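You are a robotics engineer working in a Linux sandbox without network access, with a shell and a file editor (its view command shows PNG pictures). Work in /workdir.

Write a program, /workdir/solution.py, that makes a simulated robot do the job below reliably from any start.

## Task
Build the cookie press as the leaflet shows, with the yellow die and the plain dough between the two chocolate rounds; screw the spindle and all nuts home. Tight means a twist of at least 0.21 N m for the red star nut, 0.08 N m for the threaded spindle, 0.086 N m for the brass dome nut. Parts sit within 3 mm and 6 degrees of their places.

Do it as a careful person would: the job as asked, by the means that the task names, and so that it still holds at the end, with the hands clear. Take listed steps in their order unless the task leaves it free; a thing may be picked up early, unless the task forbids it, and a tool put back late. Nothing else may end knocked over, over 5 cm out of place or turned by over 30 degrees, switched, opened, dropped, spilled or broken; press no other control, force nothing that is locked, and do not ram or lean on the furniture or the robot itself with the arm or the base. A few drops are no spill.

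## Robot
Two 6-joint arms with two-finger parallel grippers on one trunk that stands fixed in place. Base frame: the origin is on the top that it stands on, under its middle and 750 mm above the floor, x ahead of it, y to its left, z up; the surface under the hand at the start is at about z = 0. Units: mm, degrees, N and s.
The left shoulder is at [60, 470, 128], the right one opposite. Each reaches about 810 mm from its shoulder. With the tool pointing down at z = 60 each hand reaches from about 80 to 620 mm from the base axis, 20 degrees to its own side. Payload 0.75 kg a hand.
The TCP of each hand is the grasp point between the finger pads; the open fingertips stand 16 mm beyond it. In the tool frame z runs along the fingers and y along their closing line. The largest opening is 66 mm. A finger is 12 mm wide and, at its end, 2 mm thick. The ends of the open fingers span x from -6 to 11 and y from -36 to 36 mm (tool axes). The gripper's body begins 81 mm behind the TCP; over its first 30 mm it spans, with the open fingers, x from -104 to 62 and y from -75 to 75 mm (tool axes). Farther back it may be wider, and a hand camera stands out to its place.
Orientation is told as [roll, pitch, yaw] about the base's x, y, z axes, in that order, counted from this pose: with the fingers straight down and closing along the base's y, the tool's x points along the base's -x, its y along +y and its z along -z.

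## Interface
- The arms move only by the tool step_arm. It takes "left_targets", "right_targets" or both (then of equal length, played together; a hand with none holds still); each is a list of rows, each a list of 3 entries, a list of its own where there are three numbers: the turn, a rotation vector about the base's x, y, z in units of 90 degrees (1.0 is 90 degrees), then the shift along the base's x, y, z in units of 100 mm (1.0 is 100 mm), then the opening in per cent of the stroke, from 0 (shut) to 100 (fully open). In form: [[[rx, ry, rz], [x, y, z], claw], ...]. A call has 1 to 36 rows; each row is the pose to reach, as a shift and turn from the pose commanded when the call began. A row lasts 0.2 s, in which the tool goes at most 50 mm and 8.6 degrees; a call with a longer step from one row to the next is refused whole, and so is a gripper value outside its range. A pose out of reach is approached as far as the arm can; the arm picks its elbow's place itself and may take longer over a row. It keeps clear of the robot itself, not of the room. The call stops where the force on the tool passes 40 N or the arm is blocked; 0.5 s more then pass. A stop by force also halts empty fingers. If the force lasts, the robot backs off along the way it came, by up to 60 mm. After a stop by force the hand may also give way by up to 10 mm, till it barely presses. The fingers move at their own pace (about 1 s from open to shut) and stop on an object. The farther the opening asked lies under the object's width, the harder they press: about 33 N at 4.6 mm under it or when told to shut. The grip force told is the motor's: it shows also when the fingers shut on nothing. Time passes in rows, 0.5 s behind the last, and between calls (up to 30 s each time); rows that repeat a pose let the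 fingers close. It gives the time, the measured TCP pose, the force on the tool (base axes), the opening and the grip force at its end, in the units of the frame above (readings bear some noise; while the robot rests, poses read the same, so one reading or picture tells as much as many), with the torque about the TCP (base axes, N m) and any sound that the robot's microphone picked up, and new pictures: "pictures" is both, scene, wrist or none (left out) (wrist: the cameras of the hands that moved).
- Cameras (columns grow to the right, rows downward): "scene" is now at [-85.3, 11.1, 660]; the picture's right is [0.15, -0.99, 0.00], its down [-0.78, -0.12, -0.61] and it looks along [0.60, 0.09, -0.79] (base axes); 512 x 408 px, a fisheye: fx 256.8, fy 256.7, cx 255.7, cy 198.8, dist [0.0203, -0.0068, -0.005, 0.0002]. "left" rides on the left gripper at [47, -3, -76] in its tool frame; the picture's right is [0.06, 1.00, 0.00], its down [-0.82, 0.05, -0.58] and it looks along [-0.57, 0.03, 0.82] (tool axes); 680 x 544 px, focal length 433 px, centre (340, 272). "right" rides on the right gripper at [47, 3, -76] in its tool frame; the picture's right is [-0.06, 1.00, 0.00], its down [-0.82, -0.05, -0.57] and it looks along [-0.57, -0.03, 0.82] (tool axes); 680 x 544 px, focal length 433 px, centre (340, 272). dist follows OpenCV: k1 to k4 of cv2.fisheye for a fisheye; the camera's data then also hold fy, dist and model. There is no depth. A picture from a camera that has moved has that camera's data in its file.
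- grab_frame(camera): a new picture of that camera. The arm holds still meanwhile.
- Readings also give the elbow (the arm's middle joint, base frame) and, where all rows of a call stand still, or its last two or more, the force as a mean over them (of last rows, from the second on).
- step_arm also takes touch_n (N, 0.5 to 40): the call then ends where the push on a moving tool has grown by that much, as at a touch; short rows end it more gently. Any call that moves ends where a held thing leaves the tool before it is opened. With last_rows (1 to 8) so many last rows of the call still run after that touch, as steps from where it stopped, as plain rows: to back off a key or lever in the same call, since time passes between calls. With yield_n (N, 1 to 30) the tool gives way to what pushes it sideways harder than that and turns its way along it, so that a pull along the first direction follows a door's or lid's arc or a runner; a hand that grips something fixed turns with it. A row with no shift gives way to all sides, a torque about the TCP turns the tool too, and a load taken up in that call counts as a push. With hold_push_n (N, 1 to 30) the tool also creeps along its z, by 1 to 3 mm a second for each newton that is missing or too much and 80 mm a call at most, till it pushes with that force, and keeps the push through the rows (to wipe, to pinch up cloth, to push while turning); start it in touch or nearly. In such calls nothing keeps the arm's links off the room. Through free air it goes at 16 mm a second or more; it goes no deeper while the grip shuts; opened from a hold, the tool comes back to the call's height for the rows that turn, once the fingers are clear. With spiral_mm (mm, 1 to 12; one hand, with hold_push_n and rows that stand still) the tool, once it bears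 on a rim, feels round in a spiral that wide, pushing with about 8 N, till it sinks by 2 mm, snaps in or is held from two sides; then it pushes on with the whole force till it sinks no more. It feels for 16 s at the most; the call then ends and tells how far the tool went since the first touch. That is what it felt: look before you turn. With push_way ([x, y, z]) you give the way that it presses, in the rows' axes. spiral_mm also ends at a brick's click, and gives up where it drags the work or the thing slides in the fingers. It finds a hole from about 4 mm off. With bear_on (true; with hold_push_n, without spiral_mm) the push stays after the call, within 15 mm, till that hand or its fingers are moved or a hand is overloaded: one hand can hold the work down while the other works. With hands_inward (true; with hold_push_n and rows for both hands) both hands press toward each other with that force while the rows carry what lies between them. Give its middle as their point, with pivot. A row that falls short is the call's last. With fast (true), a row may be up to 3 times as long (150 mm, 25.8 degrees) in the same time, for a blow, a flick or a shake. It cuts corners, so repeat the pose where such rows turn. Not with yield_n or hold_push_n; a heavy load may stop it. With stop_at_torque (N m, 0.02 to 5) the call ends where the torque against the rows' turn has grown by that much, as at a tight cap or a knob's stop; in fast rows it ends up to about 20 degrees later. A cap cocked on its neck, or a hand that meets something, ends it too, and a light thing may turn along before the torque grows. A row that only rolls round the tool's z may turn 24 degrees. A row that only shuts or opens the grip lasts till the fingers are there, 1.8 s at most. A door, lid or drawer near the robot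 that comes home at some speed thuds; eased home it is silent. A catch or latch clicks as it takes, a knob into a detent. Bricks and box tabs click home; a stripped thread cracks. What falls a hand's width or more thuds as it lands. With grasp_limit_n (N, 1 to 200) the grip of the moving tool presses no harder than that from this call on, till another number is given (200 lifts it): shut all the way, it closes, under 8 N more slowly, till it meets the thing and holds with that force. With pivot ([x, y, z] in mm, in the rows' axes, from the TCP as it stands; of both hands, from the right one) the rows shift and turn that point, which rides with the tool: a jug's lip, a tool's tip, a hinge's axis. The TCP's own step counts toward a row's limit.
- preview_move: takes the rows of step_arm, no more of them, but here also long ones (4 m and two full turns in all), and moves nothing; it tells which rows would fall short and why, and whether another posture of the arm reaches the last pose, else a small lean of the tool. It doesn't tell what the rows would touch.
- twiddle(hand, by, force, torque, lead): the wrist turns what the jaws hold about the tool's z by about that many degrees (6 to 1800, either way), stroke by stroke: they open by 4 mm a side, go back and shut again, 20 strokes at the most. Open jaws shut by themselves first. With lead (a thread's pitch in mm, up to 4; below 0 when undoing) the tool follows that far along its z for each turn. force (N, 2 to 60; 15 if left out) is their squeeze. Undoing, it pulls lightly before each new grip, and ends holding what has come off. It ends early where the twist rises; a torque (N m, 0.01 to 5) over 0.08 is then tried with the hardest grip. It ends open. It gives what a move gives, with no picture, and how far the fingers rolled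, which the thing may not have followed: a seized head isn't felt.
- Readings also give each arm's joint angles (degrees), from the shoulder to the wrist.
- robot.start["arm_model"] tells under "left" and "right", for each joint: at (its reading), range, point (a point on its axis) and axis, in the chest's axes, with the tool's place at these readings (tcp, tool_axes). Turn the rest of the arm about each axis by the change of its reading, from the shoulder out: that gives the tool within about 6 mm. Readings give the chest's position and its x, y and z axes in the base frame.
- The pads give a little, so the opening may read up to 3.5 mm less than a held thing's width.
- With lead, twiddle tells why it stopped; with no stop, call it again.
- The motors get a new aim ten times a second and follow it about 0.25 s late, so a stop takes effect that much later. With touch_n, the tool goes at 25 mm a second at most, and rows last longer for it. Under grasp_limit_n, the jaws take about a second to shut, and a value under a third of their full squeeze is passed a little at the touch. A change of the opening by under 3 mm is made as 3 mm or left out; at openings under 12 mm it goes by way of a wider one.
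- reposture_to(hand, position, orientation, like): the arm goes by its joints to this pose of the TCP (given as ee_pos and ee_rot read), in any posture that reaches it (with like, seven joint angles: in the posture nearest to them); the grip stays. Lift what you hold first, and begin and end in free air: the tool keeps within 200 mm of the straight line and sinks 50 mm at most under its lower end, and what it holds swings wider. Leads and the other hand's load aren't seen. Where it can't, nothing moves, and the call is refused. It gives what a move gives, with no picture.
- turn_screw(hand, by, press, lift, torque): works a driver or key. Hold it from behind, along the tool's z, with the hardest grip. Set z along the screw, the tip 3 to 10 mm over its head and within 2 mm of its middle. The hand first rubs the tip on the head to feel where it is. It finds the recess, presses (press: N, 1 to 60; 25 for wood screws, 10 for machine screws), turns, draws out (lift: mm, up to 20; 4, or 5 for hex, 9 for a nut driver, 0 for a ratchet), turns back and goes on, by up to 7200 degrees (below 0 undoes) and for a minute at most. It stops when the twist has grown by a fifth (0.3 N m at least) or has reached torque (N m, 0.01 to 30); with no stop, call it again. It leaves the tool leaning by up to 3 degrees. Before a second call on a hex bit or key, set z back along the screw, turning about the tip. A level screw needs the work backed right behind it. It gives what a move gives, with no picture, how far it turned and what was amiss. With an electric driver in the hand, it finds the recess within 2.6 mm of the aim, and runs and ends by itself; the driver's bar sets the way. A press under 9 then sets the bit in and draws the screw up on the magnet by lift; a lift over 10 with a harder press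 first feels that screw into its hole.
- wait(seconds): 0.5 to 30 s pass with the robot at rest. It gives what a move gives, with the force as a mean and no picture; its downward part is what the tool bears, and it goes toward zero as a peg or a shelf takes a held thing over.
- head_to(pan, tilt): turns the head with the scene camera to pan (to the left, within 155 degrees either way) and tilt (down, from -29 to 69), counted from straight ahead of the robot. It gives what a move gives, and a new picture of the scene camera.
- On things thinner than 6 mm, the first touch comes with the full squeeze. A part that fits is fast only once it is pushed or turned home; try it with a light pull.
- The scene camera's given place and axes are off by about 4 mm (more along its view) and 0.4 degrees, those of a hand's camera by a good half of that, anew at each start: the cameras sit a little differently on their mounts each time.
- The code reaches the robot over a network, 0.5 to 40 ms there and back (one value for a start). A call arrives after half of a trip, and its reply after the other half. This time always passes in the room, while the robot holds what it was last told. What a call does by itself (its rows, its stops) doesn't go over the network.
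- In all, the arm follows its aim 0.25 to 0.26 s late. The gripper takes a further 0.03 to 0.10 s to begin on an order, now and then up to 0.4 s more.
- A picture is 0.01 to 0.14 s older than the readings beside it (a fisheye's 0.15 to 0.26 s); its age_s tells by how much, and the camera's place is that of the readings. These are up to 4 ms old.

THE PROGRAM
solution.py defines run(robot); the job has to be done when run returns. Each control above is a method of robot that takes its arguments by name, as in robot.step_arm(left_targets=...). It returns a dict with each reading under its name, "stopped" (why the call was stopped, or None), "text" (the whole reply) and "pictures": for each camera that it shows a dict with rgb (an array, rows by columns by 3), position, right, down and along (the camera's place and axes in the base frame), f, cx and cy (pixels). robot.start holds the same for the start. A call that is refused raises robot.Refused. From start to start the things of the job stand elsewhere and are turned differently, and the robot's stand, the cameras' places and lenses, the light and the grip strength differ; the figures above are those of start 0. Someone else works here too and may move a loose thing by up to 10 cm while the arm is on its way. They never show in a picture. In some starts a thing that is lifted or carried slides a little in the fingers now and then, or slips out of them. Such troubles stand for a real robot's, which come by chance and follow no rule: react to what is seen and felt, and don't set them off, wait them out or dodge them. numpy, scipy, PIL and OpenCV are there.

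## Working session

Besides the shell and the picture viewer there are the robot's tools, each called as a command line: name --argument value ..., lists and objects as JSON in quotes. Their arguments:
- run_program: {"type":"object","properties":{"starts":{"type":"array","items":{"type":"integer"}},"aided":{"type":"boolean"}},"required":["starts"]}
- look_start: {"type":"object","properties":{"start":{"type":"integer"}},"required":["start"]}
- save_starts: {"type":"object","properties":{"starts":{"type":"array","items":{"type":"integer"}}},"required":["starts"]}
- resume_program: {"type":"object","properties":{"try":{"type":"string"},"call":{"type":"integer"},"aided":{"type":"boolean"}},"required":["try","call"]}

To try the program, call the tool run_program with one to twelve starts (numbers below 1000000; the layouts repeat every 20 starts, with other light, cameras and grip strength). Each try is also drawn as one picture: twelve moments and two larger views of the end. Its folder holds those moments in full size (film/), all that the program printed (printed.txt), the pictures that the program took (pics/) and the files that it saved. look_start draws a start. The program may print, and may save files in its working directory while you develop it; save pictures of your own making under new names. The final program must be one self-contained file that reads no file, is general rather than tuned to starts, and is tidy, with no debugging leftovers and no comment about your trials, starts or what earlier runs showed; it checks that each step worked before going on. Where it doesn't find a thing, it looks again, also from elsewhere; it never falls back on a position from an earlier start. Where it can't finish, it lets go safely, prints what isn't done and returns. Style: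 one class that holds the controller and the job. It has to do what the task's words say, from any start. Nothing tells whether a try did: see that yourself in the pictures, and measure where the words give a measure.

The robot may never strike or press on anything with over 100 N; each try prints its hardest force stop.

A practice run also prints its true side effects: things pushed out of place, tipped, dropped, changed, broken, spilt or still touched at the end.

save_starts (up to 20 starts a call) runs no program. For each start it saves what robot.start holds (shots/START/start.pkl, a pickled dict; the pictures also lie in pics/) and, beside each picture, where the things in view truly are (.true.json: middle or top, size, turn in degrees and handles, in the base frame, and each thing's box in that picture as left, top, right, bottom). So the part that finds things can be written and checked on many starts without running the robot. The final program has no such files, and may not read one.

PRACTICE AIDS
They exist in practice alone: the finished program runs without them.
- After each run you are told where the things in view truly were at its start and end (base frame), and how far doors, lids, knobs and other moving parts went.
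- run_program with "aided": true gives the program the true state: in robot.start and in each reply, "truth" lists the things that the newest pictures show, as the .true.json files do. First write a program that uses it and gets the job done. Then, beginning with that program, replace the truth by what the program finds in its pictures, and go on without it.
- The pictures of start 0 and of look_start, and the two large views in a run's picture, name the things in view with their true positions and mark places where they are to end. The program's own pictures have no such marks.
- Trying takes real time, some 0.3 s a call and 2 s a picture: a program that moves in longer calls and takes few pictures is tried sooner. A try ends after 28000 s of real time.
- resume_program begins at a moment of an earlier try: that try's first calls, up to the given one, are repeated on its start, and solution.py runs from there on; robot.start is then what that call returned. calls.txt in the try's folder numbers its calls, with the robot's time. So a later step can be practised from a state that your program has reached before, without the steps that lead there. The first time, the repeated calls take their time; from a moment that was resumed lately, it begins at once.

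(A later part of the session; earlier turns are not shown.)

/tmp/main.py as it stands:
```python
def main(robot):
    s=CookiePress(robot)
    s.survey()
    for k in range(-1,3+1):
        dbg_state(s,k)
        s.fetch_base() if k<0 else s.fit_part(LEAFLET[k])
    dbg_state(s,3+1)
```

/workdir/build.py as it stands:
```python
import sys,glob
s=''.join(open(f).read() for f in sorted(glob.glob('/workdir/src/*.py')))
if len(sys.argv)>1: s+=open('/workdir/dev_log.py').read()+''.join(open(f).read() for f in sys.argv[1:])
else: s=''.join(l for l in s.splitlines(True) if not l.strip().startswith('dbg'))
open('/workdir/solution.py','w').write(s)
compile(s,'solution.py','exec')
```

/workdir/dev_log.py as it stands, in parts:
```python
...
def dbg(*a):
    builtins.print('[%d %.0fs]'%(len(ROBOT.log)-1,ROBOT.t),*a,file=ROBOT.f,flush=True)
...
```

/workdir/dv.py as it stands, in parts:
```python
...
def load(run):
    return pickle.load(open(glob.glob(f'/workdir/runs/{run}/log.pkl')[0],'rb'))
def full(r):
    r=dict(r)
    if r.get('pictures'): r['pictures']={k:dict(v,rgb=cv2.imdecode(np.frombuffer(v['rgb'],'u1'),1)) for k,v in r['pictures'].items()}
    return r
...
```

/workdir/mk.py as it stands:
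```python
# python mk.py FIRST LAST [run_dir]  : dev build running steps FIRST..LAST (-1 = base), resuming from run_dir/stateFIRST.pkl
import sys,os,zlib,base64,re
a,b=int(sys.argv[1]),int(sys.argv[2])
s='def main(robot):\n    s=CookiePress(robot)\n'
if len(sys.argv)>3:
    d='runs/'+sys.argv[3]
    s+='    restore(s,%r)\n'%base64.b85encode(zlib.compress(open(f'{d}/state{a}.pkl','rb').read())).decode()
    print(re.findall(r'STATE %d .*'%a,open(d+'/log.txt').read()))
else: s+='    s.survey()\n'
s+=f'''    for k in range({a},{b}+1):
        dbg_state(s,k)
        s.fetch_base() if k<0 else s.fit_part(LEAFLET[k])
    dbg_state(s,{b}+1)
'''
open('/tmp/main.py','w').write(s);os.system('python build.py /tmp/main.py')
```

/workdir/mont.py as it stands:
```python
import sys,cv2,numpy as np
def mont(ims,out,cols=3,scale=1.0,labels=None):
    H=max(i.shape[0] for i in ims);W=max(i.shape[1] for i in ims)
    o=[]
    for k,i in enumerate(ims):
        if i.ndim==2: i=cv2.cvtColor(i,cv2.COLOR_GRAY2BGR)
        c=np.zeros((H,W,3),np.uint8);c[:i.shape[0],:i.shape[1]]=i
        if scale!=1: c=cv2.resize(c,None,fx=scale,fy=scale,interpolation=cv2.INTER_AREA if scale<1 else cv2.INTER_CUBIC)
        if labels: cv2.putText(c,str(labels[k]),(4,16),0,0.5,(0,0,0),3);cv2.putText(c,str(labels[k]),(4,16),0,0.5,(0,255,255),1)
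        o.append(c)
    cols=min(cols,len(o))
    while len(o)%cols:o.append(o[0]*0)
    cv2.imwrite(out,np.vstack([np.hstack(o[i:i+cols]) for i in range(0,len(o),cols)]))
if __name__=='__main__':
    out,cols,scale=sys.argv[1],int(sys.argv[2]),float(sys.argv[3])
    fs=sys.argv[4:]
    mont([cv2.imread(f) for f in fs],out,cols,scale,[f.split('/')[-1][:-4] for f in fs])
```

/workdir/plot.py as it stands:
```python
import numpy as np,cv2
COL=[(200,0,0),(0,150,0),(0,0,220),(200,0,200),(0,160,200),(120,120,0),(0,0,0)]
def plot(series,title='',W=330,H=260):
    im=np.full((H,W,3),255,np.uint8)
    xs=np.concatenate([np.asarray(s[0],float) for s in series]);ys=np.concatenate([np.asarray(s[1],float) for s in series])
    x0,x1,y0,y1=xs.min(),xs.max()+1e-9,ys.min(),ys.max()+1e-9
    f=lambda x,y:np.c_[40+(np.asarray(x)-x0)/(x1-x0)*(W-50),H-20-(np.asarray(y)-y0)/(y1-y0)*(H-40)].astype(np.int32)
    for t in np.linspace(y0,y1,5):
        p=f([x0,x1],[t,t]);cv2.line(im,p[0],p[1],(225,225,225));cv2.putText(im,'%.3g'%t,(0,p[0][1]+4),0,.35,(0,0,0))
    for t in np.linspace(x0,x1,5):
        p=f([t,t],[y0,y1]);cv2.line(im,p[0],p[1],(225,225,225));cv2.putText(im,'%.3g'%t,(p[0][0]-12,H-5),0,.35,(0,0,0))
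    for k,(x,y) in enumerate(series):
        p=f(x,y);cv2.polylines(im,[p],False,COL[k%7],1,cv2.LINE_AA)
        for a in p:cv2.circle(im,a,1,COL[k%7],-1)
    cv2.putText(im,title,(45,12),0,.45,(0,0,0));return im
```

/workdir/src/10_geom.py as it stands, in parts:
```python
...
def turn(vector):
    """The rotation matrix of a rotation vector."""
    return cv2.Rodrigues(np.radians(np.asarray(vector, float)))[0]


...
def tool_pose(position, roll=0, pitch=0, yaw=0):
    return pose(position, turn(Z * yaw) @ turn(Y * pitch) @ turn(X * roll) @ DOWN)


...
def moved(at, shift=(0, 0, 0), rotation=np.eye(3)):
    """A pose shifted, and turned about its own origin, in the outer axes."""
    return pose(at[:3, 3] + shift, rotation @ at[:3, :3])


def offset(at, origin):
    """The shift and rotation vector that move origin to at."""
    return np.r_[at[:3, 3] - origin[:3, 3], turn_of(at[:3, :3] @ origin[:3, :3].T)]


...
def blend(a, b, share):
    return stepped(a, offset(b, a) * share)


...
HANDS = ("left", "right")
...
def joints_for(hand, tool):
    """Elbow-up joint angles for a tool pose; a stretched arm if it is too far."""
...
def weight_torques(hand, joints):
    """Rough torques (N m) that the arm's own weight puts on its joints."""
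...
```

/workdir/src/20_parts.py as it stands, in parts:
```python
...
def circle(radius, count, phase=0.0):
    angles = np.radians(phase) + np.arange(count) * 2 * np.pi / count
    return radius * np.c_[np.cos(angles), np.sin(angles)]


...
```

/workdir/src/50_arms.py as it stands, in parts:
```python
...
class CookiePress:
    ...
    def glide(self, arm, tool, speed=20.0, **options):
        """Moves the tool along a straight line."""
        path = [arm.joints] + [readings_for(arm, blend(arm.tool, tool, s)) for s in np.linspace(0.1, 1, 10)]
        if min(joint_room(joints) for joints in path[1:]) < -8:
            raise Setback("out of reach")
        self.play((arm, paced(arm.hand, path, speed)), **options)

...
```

```bash
cd /workdir; for n in 0 1; do grep -A40 'STATE -1' runs/009_start$n/log.txt | grep -v -E '^  |Trace' | cut -c1-190; done; grep -E 'slid|level' runs/009_start7/log.txt; cat > /tmp/a.py <<'E'
from dv import *
for n in(0,1):
    for i,(nm,a,r) in enumerate(load(f'009_start{n}')):
        if i>38:
            t=[t for t in r.get('truth') or [] if 'base' in t['name']]
            h='left' if 'left_targets' in a else 'right'
            if len(a[h+'_targets'])>1: print(i,h,len(a[h+'_targets']),r[h+'_ee_pos'],r[h+'_ee_rot'],r[h+'_ft_force'],r[h+'_ft_torque'],r[h+'_gripper_width'],t and (t[0]['centre'],t[0]['yaw'],t[0].get('tilt')))
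E
./py /tmp/a.py
```

```text
[38 76s] STATE -1 call 38
[38 76s] slide left [-37.  27.  21. -81.  54. 129.] [-63.  18.  37. -84.  55. 139.]
[38 76s] travel left 18 1 [-32.  22.  23. -76.  58. 127.]
[40 112s] fit base 0.83 [ 0.49 -1.45  0.13  0.02  0.07 -0.35] [381.94  94.24  -0.78]
[42 115s]   feel [ -1.91 -12.71  -0.5   -0.68  -0.87   0.19] 0.0 [-5.0, 3.6, 2.7]
[43 116s]   feel [-0.07 -4.43  4.2  -0.52 -0.65 -0.15] 0.0 [-4.5, 4.0, 1.8]
[44 116s]   feel [-1.64 -0.52  2.46 -0.16 -0.1  -0.18] 0.0 [-3.3, 2.7, 0.0]
[44 116s]   settle [-1.64 -0.52  2.46 -0.16 -0.1  -0.18]
[45 117s]   settle [-0.53  0.68  2.56 -0.14 -0.06 -0.07]
[46 118s]   settle [ 1.01  0.14  2.7  -0.39 -0.2   0.38]
[47 118s]   settle [ 0.7  -0.17  3.16 -0.59 -0.15  0.28]
[48 119s]   settle [-1.1   0.54  0.66 -0.5   0.15 -0.12]
[49 120s]   settle [ 0.19  0.94 -0.63 -0.26 -0.08  0.23]
[50 121s]   settle [-0.57  0.84 -0.1  -0.29  0.15  0.09]
[51 122s]   settle [-0.57  0.84 -0.2  -0.29  0.15  0.09]
[52 122s]   settle [ 0.43  0.36  0.6  -0.32  0.05  0.06]
[53 124s] gripped base 17.6 33.4
[54 128s] slid [-12.9   -1.64   1.49  -0.35   0.04  -2.38] [-1.71  0.    0.    0.24  0.34  0.07] [11.3, -5.9, -5.9]
[58 133s] travel left 18 1 [-43.  -5.  31. -32.  61.  94.]
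[60 136s] travel left 18 1 [-47.  26. -13. -25.  91. 121.]
[62 140s] search base 0.34 (array([210.27, 121.16, 110.45]), np.float64(0.0))
[62 140s] travel left 18 2 [-76.  12.  -7.  -9.  85. -85.]
[64 154s] search base 0.5 (array([231.1 , 121.24, 101.64]), np.float64(0.0))
[64 154s] travel left 18 3 [-80.   8.  -1.   2.  93.   2.]
[66 169s] travel left 18 2 [-50.  23.  -7. -24.  89. 124.]
[68 174s] search base 0.82 (array([233.03, 121.75, 101.59]), np.float64(0.0))
[68 174s] slide left [ -51.   12.   49. -101.   47.  146.] [-63.  18.  37. -83.  55. 139.]
[38 78s] STATE -1 call 38
[38 78s] slide left [-27.  32.   4. -60.  57. 114.] [-53.  42. -16. -37.  98. 136.]
[38 78s] travel left 18 1 [-23.  27.   5. -58.  62. 113.]
[40 113s] fit base 0.82 [-1.39 -0.95  0.19 -0.06  0.02 -0.11] [416.95  44.82  -1.05]
[42 116s]   feel [-1.14 -9.31  0.34 -0.29 -0.63  0.19] 0.0 [-5.9, 3.5, 2.5]
[43 117s]   feel [ 0.12 -0.61  7.79 -0.56 -0.5   0.2 ] 0.0 [-4.7, 2.6, 1.8]
[43 117s]   settle [ 0.12 -0.61  7.79 -0.56 -0.5   0.2 ]
[44 118s]   settle [-0.24  0.    7.87 -0.46 -0.53 -0.1 ]
[45 119s]   settle [ 1.41 -0.29  7.76 -0.47 -0.94 -0.14]
[46 120s]   settle [ 0.58  0.23  2.69 -0.17 -0.21 -0.25]
[47 120s]   settle [-1.69  0.23 -0.43 -0.07  0.5  -0.59]
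[48 121s]   settle [ 0.98 -0.28 -0.32 -0.15  0.2   0.09]
[49 122s]   settle [ 0.56 -0.39 -0.2  -0.23  0.29  0.02]
[50 123s] gripped base 17.7 33.5
[52 132s] slid [ 8.61 12.68 -3.19  0.78 -0.4   1.54] [-3.58 -0.38  2.11  0.84 -2.78  1.5 ] [1.8, 9.7, 3.2]
[56 136s] travel left 18 1 [-51.  28. -16. -25.  93. 123.]
[58 140s] travel left 18 1 [-65.   0.  12.  -8.  73.  65.]
[60 144s] search base 0.71 (array([279.61,  51.76, 107.22]), np.float64(4.0))
[60 144s] slide left [-48.  38.  -9. -35.  96. 143.] [-67.  12.  37. -72.  45. 129.]
[60 144s] travel left 18 2 [-45.  39. -18. -34. 103. 141.]
[62 154s] fit base 0.61 [12.19  6.33 -0.47  2.59 -1.09  5.15] [293.96  52.25   5.94]
[64 157s]   feel [-9.05 -3.   -7.15 -0.32 -0.32 -0.05] 0.0 [6.8, -5.9, -2.5]
[65 158s]   feel [-2.21 -1.17 -1.68 -0.53 -0.33 -0.04] 0.0 [6.8, -5.7, -3.9]
[66 158s]   feel [ 0.22 -0.27  0.36 -0.28  0.07 -0.25] 0.0 [5.8, -5.9, -2.4]
[66 158s]   settle [ 0.22 -0.27  0.36 -0.28  0.07 -0.25]
[67 160s] gripped base 17.7 33.3
<run_path>.Setback: stopped in row 23 (left hand): the force on the tool passed its limit at 40 N (the readings are from after the stop); the commanded pose is now the measured one

[38 73s] level [-0.03 -0.05  0.62] [-0.73  0.37 -0.27  0.55 -0.42  0.31  0.65 -0.25 -0.43 -0.19 -0.47 -0.87  0.54  0.48  0.67  0.86 -0.71 -0.21 -0.87  0.23  0.75]
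[38 73s] slide left [-43.  32.   3. -32.  95. 148.] [-69.   9.  43. -90.  35. 127.]
[52 127s] slid [-22.75  -6.38  -0.97  -1.77   1.18  -3.2 ] [-2.77  0.37  0.03 -4.33  1.28  4.41] [12.5, 4.0, -0.1]
[60 139s] slide left [-54.  22.  31. -68.  68. 140.] [-62.  18.  37. -86.  55. 140.]
[78 168s] slid [-9.36 -5.21  8.28 -1.65  0.8  -0.88] [-1.3  -0.45  0.   -1.53  0.74  0.63] [7.6, -0.6, -8.4]
[86 180s] slide right [  68.   33.    9.   84.   49. -121.] [  69.   32.   11.   81.   53. -123.]
[104 212s] slid [-13.63  -2.87  -1.23   0.01   0.49   2.3 ] [ 1.05  0.    0.3  -0.14  1.17 -0.6 ] [6.6, 13.4, -0.5]
39 left 21 [333.7, 111.3, 57.2] [-2.3, -58.4, -104.8] [2.6, 0.1, 3.3] [0.03, 0.08, -0.05] 32.0 []
41 left 3 [327.4, 89.8, 49.3] [-1.6, -58.4, -106.0] [-4.3, 3.8, 2.6] [0.06, 0.08, -0.09] 32.0 []
53 left 2 [323.1, 68.6, 42.3] [0.4, -58.2, -107.5] [6.1, -4.4, 0.4] [-0.01, 0.11, -0.24] 17.6 []
54 left 21 [99.4, 67.7, 40.8] [-0.1, -58.2, -133.2] [11.3, -5.9, -5.9] [-1.25, 1.04, -0.21] 10.4 []
56 left 2 [96.3, 70.8, 41.4] [-0.7, -58.3, -133.7] [7.9, 1.4, -10.4] [-0.93, 0.9, 0.03] 26.4 []
57 left 4 [106.6, 90.2, 63.3] [0.8, -58.9, -136.3] [2.8, -4.5, -3.6] [0.01, -0.07, 0.08] 26.4 []
58 left 4 [125.4, 108.2, 111.6] [1.3, -58.9, -136.5] [-1.5, -0.3, -5.6] [-0.1, -0.06, 0.12] 26.4 []
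59 left 8 [219.8, 170.7, 132.7] [1.5, -29.4, -126.2] [-7.2, -5.3, -3.7] [0.35, -0.39, -0.33] 26.4 []
61 left 9 [296.4, 98.4, 130.7] [0.2, -30.4, -163.7] [-14.9, 12.4, 6.4] [0.21, 0.09, 0.45] 66.0 []
63 left 31 [146.7, 57.6, 184.3] [2.5, 10.8, 9.8] [-0.2, 3.7, 0.1] [0.05, 0.09, -0.11] 66.0 []
65 left 23 [127.1, 107.9, 184.4] [0.4, 10.4, -81.7] [-1.1, 3.6, -0.3] [0.02, 0.02, 0.09] 66.0 []
67 left 20 [260.6, 107.4, 129.5] [-3.0, -29.6, -167.4] [-4.5, 8.2, 17.1] [0.99, -1.38, 0.82] 66.0 []
39 left 20 [433.8, 152.7, 68.7] [0.4, -49.4, -104.2] [-6.9, 3.5, 1.5] [0.06, 0.08, -0.05] 32.0 []
41 left 3 [431.0, 131.5, 55.3] [1.8, -49.2, -105.4] [-6.5, 3.7, 2.1] [0.08, 0.08, -0.06] 32.0 []
50 left 2 [428.4, 114.0, 46.3] [3.6, -48.8, -106.3] [5.7, -2.8, -1.1] [-0.05, 0.33, -0.09] 17.7 []
51 left 36 [266.0, 84.7, 52.0] [0.0, -50.3, -172.5] [3.4, 16.0, 4.1] [0.08, 0.54, 0.5] 10.5 []
52 left 3 [210.2, 50.5, 48.9] [2.6, -49.8, 174.3] [1.8, 9.7, 3.2] [0.45, 0.72, 0.39] 6.8 []
54 left 2 [204.5, 46.4, 48.6] [4.2, -49.8, 172.0] [2.8, 4.1, 2.0] [0.03, 0.85, 0.09] 26.2 []
55 left 4 [225.8, 41.8, 63.6] [4.6, -49.4, 170.4] [-1.3, 8.5, -0.3] [-0.13, 0.64, 0.08] 26.2 []
56 left 4 [241.2, 41.5, 103.2] [1.3, -50.2, 171.8] [-9.6, 18.2, -1.7] [0.02, -0.12, 0.2] 27.5 []
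57 left 7 [260.2, 61.8, 120.1] [1.4, -30.4, -174.0] [7.0, -18.1, -3.2] [0.04, 0.13, -0.13] 27.9 []
59 left 10 [203.4, 125.2, 171.2] [2.0, -7.0, -127.9] [11.7, -13.3, -1.5] [0.05, 0.06, -0.12] 66.0 []
61 left 19 [261.0, 101.8, 81.5] [5.0, -49.3, 174.1] [-6.2, 5.9, 0.7] [0.09, -0.15, 0.05] 32.0 []
63 left 3 [262.4, 99.4, 63.4] [2.7, -47.4, -179.6] [6.9, -7.6, -2.2] [0.0, 0.07, -0.03] 32.0 []
67 left 2 [246.0, 97.1, 50.9] [2.5, -46.9, -178.6] [3.2, -5.3, -0.5] [0.17, 0.19, 0.08] 17.7 []
68 left 23 [92.0, 72.1, 49.1] [6.4, -45.6, -141.0] [0.2, 0.3, 0.2] [-1.33, 0.95, 0.02] 17.3 []
```

View /workdir/runs/009_start1/film.png

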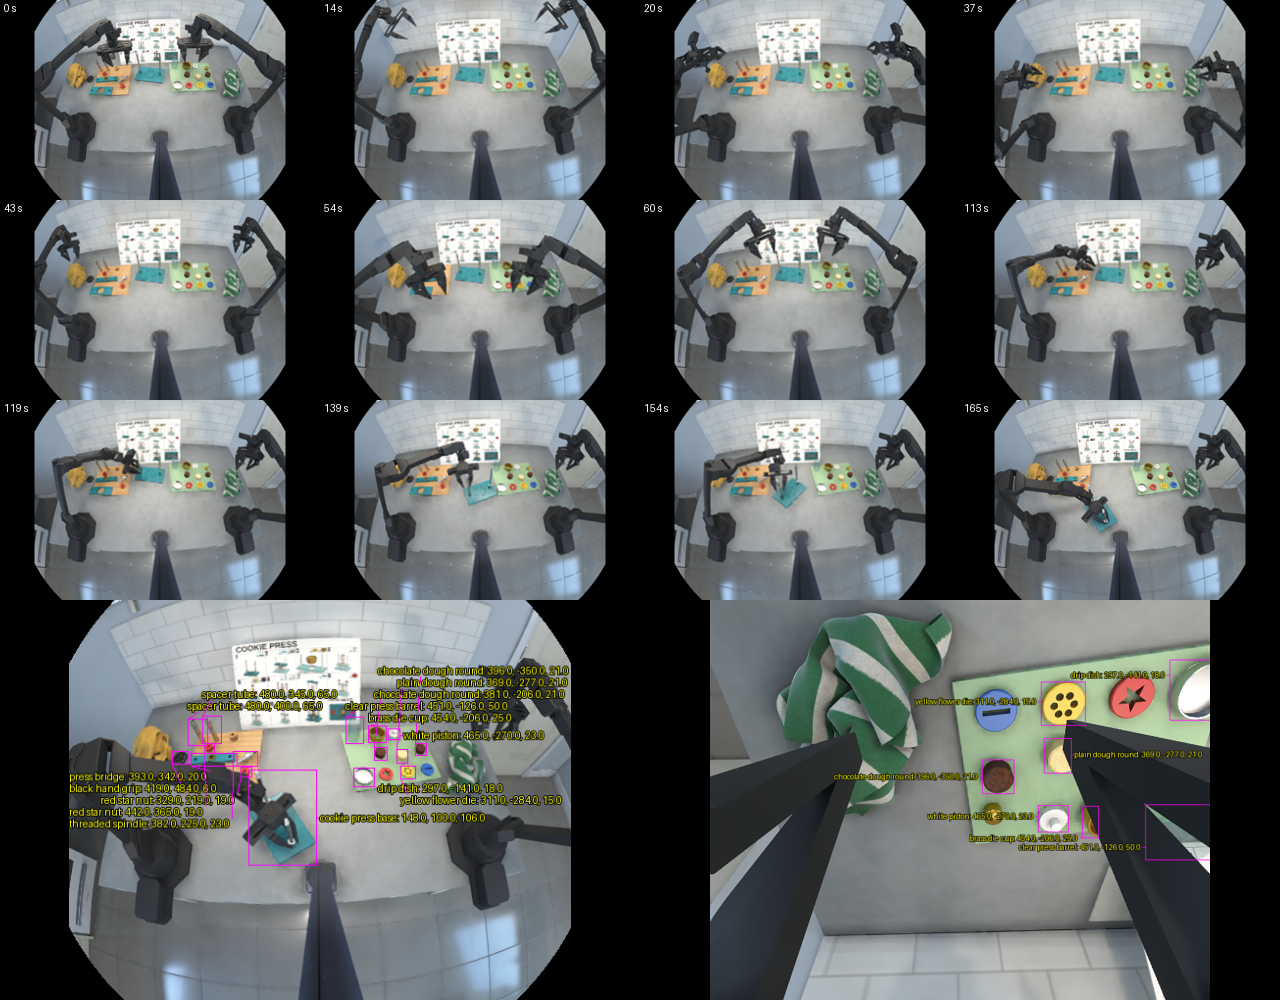

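```bash
cd /workdir && python - <<'E'
s=open('mk.py').read()
s=s.replace("s+=f'''    for k","if len(sys.argv)>4: s+=''.join('    '+l for l in open(sys.argv[4]))\nelse: s+=f'''    for k")
open('mk.py','w').write(s)
E
cat > /tmp/e.py <<'E'
a=s.arms[0];a.opening=0;T0=a.tool;T1=tool_pose((88,62,41),0,-60,-135)
for k in range(1,9):
    s.glide(a,blend(T0,T1,k/8),12,pictures='both');t=[t for t in s.reply['truth'] if 'base' in t['name']][0]
    dbg(a.tool[:3,3],offset(blend(T0,T1,k/8),a.tool),a.width,s.reply['left_ft_force'],t['centre'],t['yaw'],t.get('tilt'))
E
python mk.py -1 0 009_start0 /tmp/e.py
```

```text
['STATE -1 call 38']
```

resume_program --try "009_start0" --call 53 --aided true

```text
start 0: the program ran to its end; ended at 135 s after 8 calls; force stops 0; side effects: pr base is still touched; picture: runs/010_start0/film.png
truly, at the start (base frame, mm): cookie press base middle [383.0, 96.0, 101.0], turned -152.0 degrees; drip dish middle [311.0, -70.0, 18.0], turned -90.0 degrees; cradle plate middle [307.0, 380.0, 15.0], turned 87.0 degrees; brass die cup middle [389.0, -71.0, 25.0], turned -90.0 degrees; yellow flower die middle [310.0, -214.0, 15.0], turned -90.0 degrees; clear press barrel middle [466.0, -147.0, 50.0], turned -128.0 degrees; chocolate dough round middle [376.0, -156.0, 21.0], turned -68.0 degrees; plain dough round middle [388.0, -215.0, 21.0], turned -90.0 degrees; chocolate dough round middle [387.0, -287.0, 21.0], turned -90.0 degrees; white piston middle [441.0, -218.0, 23.0], turned 93.0 degrees; spacer tube middle [480.0, 450.0, 65.0], turned -90.0 degrees; spacer tube middle [480.0, 395.0, 65.0], turned -90.0 degrees; press bridge middle [393.0, 392.0, 20.0], turned -90.0 degrees; black hand grip middle [470.0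, 267.0, 16.0], turned -90.0 degrees; red star nut middle [310.0, 263.0, 19.0], turned -90.0 degrees; red star nut middle [404.0, 257.0, 19.0], turned -146.0 degrees
truly, at the end (base frame, mm): cookie press base middle [156.0, 107.0, 104.0], turned -156.0 degrees; drip dish middle [311.0, -70.0, 18.0], turned -90.0 degrees; cradle plate middle [307.0, 380.0, 15.0], turned 87.0 degrees; brass die cup middle [389.0, -71.0, 25.0], turned -90.0 degrees; yellow flower die middle [310.0, -214.0, 15.0], turned -90.0 degrees; clear press barrel middle [466.0, -147.0, 50.0], turned -128.0 degrees; chocolate dough round middle [376.0, -156.0, 21.0], turned -68.0 degrees; plain dough round middle [388.0, -215.0, 21.0], turned -90.0 degrees; chocolate dough round middle [387.0, -287.0, 21.0], turned -90.0 degrees; white piston middle [441.0, -218.0, 23.0], turned 93.0 degrees; spacer tube middle [480.0, 450.0, 65.0], turned -90.0 degrees; spacer tube middle [480.0, 395.0, 65.0], turned -90.0 degrees; press bridge middle [393.0, 392.0, 20.0], turned -90.0 degrees; black hand grip middle [470.0, 267.0, 16.0], turned -90.0 degrees; red star nut middle [404.0, 257.0, 19.0], turned -146.0 degrees; threaded spindle middle [398.0, 506.0, 12.0], turned 124.0 degrees
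```

```bash
cd /workdir && cat runs/010_start0/log.txt; python mont.py v/a.png 4 0.6 runs/010_start0/pics/*left.png
```

```text
[1 125s] [319.08  73.57  46.56] [-22.5   -6.24  -0.62   0.3    0.68  -3.78] 17.6 [13.7, -5.6, -0.4] [377.0, 98.0, 101.0] -155.0 0
[2 127s] [291.74  76.38  45.5 ] [-24.95  -9.81  -0.27  -0.04   0.86  -3.55] 17.8 [18.9, 3.6, 0.1] [353.0, 95.0, 101.0] -162.0 0
[3 129s] [235.97  59.79  43.42] [1.01 6.02 1.11 0.28 0.52 0.41] 13.0 [17.7, -2.4, -2.5] [307.0, 87.0, 101.0] -168.0 0
[4 130s] [195.46  59.8   42.89] [11.73  5.24  0.93 -0.12 -0.32  1.79] 11.2 [17.5, -2.1, -3.1] [272.0, 87.0, 101.0] -173.0 0
[5 131s] [165.87  60.43  44.05] [11.52  3.85 -0.93 -0.42 -1.02  1.44] 10.4 [11.9, -3.5, -5.4] [245.0, 94.0, 102.0] -170.0 1
[6 132s] [137.12  60.65  44.2 ] [10.48  2.87 -1.79  0.45 -0.39  1.34] 10.0 [13.1, -6.2, -5.5] [210.0, 116.0, 102.0] -149.0 1
[7 134s] [123.84  60.65  43.98] [-6.04  2.11 -2.27  0.02  0.54 -0.57] 9.6 [17.4, -2.4, -8.5] [198.0, 114.0, 104.0] -150.0 2
[8 135s] [75.16 59.97 44.39] [12.84  2.03 -3.39  0.59 -0.16  1.83] 9.2 [10.0, -4.1, -2.5] [156.0, 107.0, 104.0] -156.0 2
```

View /workdir/v/a.png

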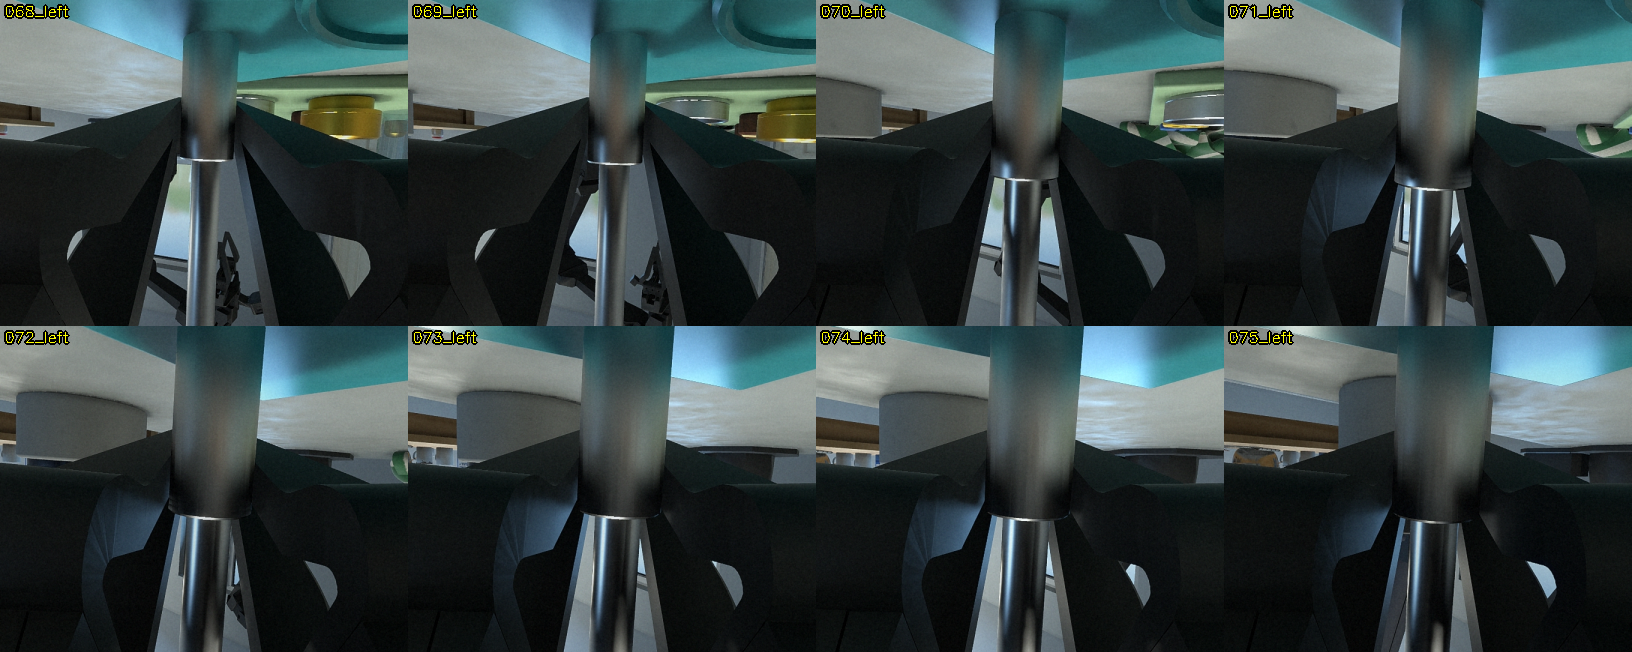

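```bash
cd /workdir && cat plot.py | head -20; cat > exp/fric.py <<'E'
from dv import *
def series(run):
    log=load(run);out=[]
    for h in HANDS:
        rd=lambda r:tool_pose(r[h+'_ee_pos'],*r[h+'_ee_rot'])
        C=rd(log[0][2]);q0=joints_for(h,C);c0=q0
        for i,(nm,a,r) in enumerate(log):
            if i==0 or isinstance(r,str): continue
            if nm=='twiddle' and a['hand']==h or r.get('stopped'): break
            if nm!='step_arm' or h+'_targets' not in a: continue
            rows=[joints_for(h,moved(C,100*np.array(w[1]),turn(90*np.array(w[0])))) for w in a[h+'_targets']]
            w=a[h+'_targets'][-1];C=moved(C,100*np.array(w[1]),turn(90*np.array(w[0])));c=rows[-1];q=joints_for(h,rd(r))
            out.append(Record(h=h,i=i,n=len(rows),c=c,q=q,dc=c-c0,dq=q-q0,last=c-(rows[-2] if len(rows)>1 else c0),tq=weight_torques(h,q)));q0=q;c0=c
    return out
if __name__=='__main__':
  ims=[]
  for run in sys.argv[1:]:
    S=series(run)
    for h in HANDS:
      for j in range(6):
        im=np.full((300,310,3),255,'u1')
        for y in range(-3,4): cv2.line(im,(0,150-y*50),(310,150-y*50),(200,200,200))
        for s in S:
            if s.h!=h: continue
            x=s.tq[j]*(25,25,50,100,100,300)[j]+(0 if j in(1,2) else 150) if j in(1,2,3,4) else s.i*300/S[-1].i
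            d=s.dq[j] if s.n==1 else s.last[j]
            cv2.circle(im,(int(x),int(150-50*(s.c-s.q)[j])),1 if s.n==1 else 2,(0,0,255) if d>.08 else (255,0,0) if d<-.08 else (150,150,150),-1)
        ims.append(im)
  mont(ims,'v/a.png',6,labels=[i%6 for i in range(len(ims))])
E
./py exp/fric.py 009_start7 009_start1
```

```text
import numpy as np,cv2
COL=[(200,0,0),(0,150,0),(0,0,220),(200,0,200),(0,160,200),(120,120,0),(0,0,0)]
def plot(series,title='',W=330,H=260):
    im=np.full((H,W,3),255,np.uint8)
    xs=np.concatenate([np.asarray(s[0],float) for s in series]);ys=np.concatenate([np.asarray(s[1],float) for s in series])
    x0,x1,y0,y1=xs.min(),xs.max()+1e-9,ys.min(),ys.max()+1e-9
    f=lambda x,y:np.c_[40+(np.asarray(x)-x0)/(x1-x0)*(W-50),H-20-(np.asarray(y)-y0)/(y1-y0)*(H-40)].astype(np.int32)
    for t in np.linspace(y0,y1,5):
        p=f([x0,x1],[t,t]);cv2.line(im,p[0],p[1],(225,225,225));cv2.putText(im,'%.3g'%t,(0,p[0][1]+4),0,.35,(0,0,0))
    for t in np.linspace(x0,x1,5):
        p=f([t,t],[y0,y1]);cv2.line(im,p[0],p[1],(225,225,225));cv2.putText(im,'%.3g'%t,(p[0][0]-12,H-5),0,.35,(0,0,0))
    for k,(x,y) in enumerate(series):
        p=f(x,y);cv2.polylines(im,[p],False,COL[k%7],1,cv2.LINE_AA)
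        for a in p:cv2.circle(im,a,1,COL[k%7],-1)
    cv2.putText(im,title,(45,12),0,.45,(0,0,0));return im
```

```bash
cd /workdir && ls && wc -l src/*.py && ls exp runs
```

```text
ba0.py
ba1.py
build.py
dev_log.py
dv.py
exp
fake.py
lg.py
mk.py
mont.py
pics
plot.py
py
runs
shots
solution.py
src
start0
v
  178 src/10_geom.py
   90 src/15_body.py
   80 src/20_parts.py
   89 src/25_catalogue.py
  227 src/30_vision.py
  154 src/35_search.py
  117 src/40_calib.py
  206 src/50_arms.py
  151 src/60_look.py
  186 src/70_handle.py
   62 src/80_job.py
 1540 total
exp:
base.py
close.py
collect.py
det.py
dims.py
dry.py
feas.py
fric.py
gauge.py
kin.py
mkcal.py
scenefit.py
tiny.py

runs:
002_start7
003_start0
004_start0
005_start1
005_start19
005_start3
006_start1
006_start14
006_start15
006_start16
006_start2
006_start4
006_start5
006_start7
006_start8
006_start9
007_start0
008_start16
008_start7
009_start0
009_start1
009_start7
010_start0
```

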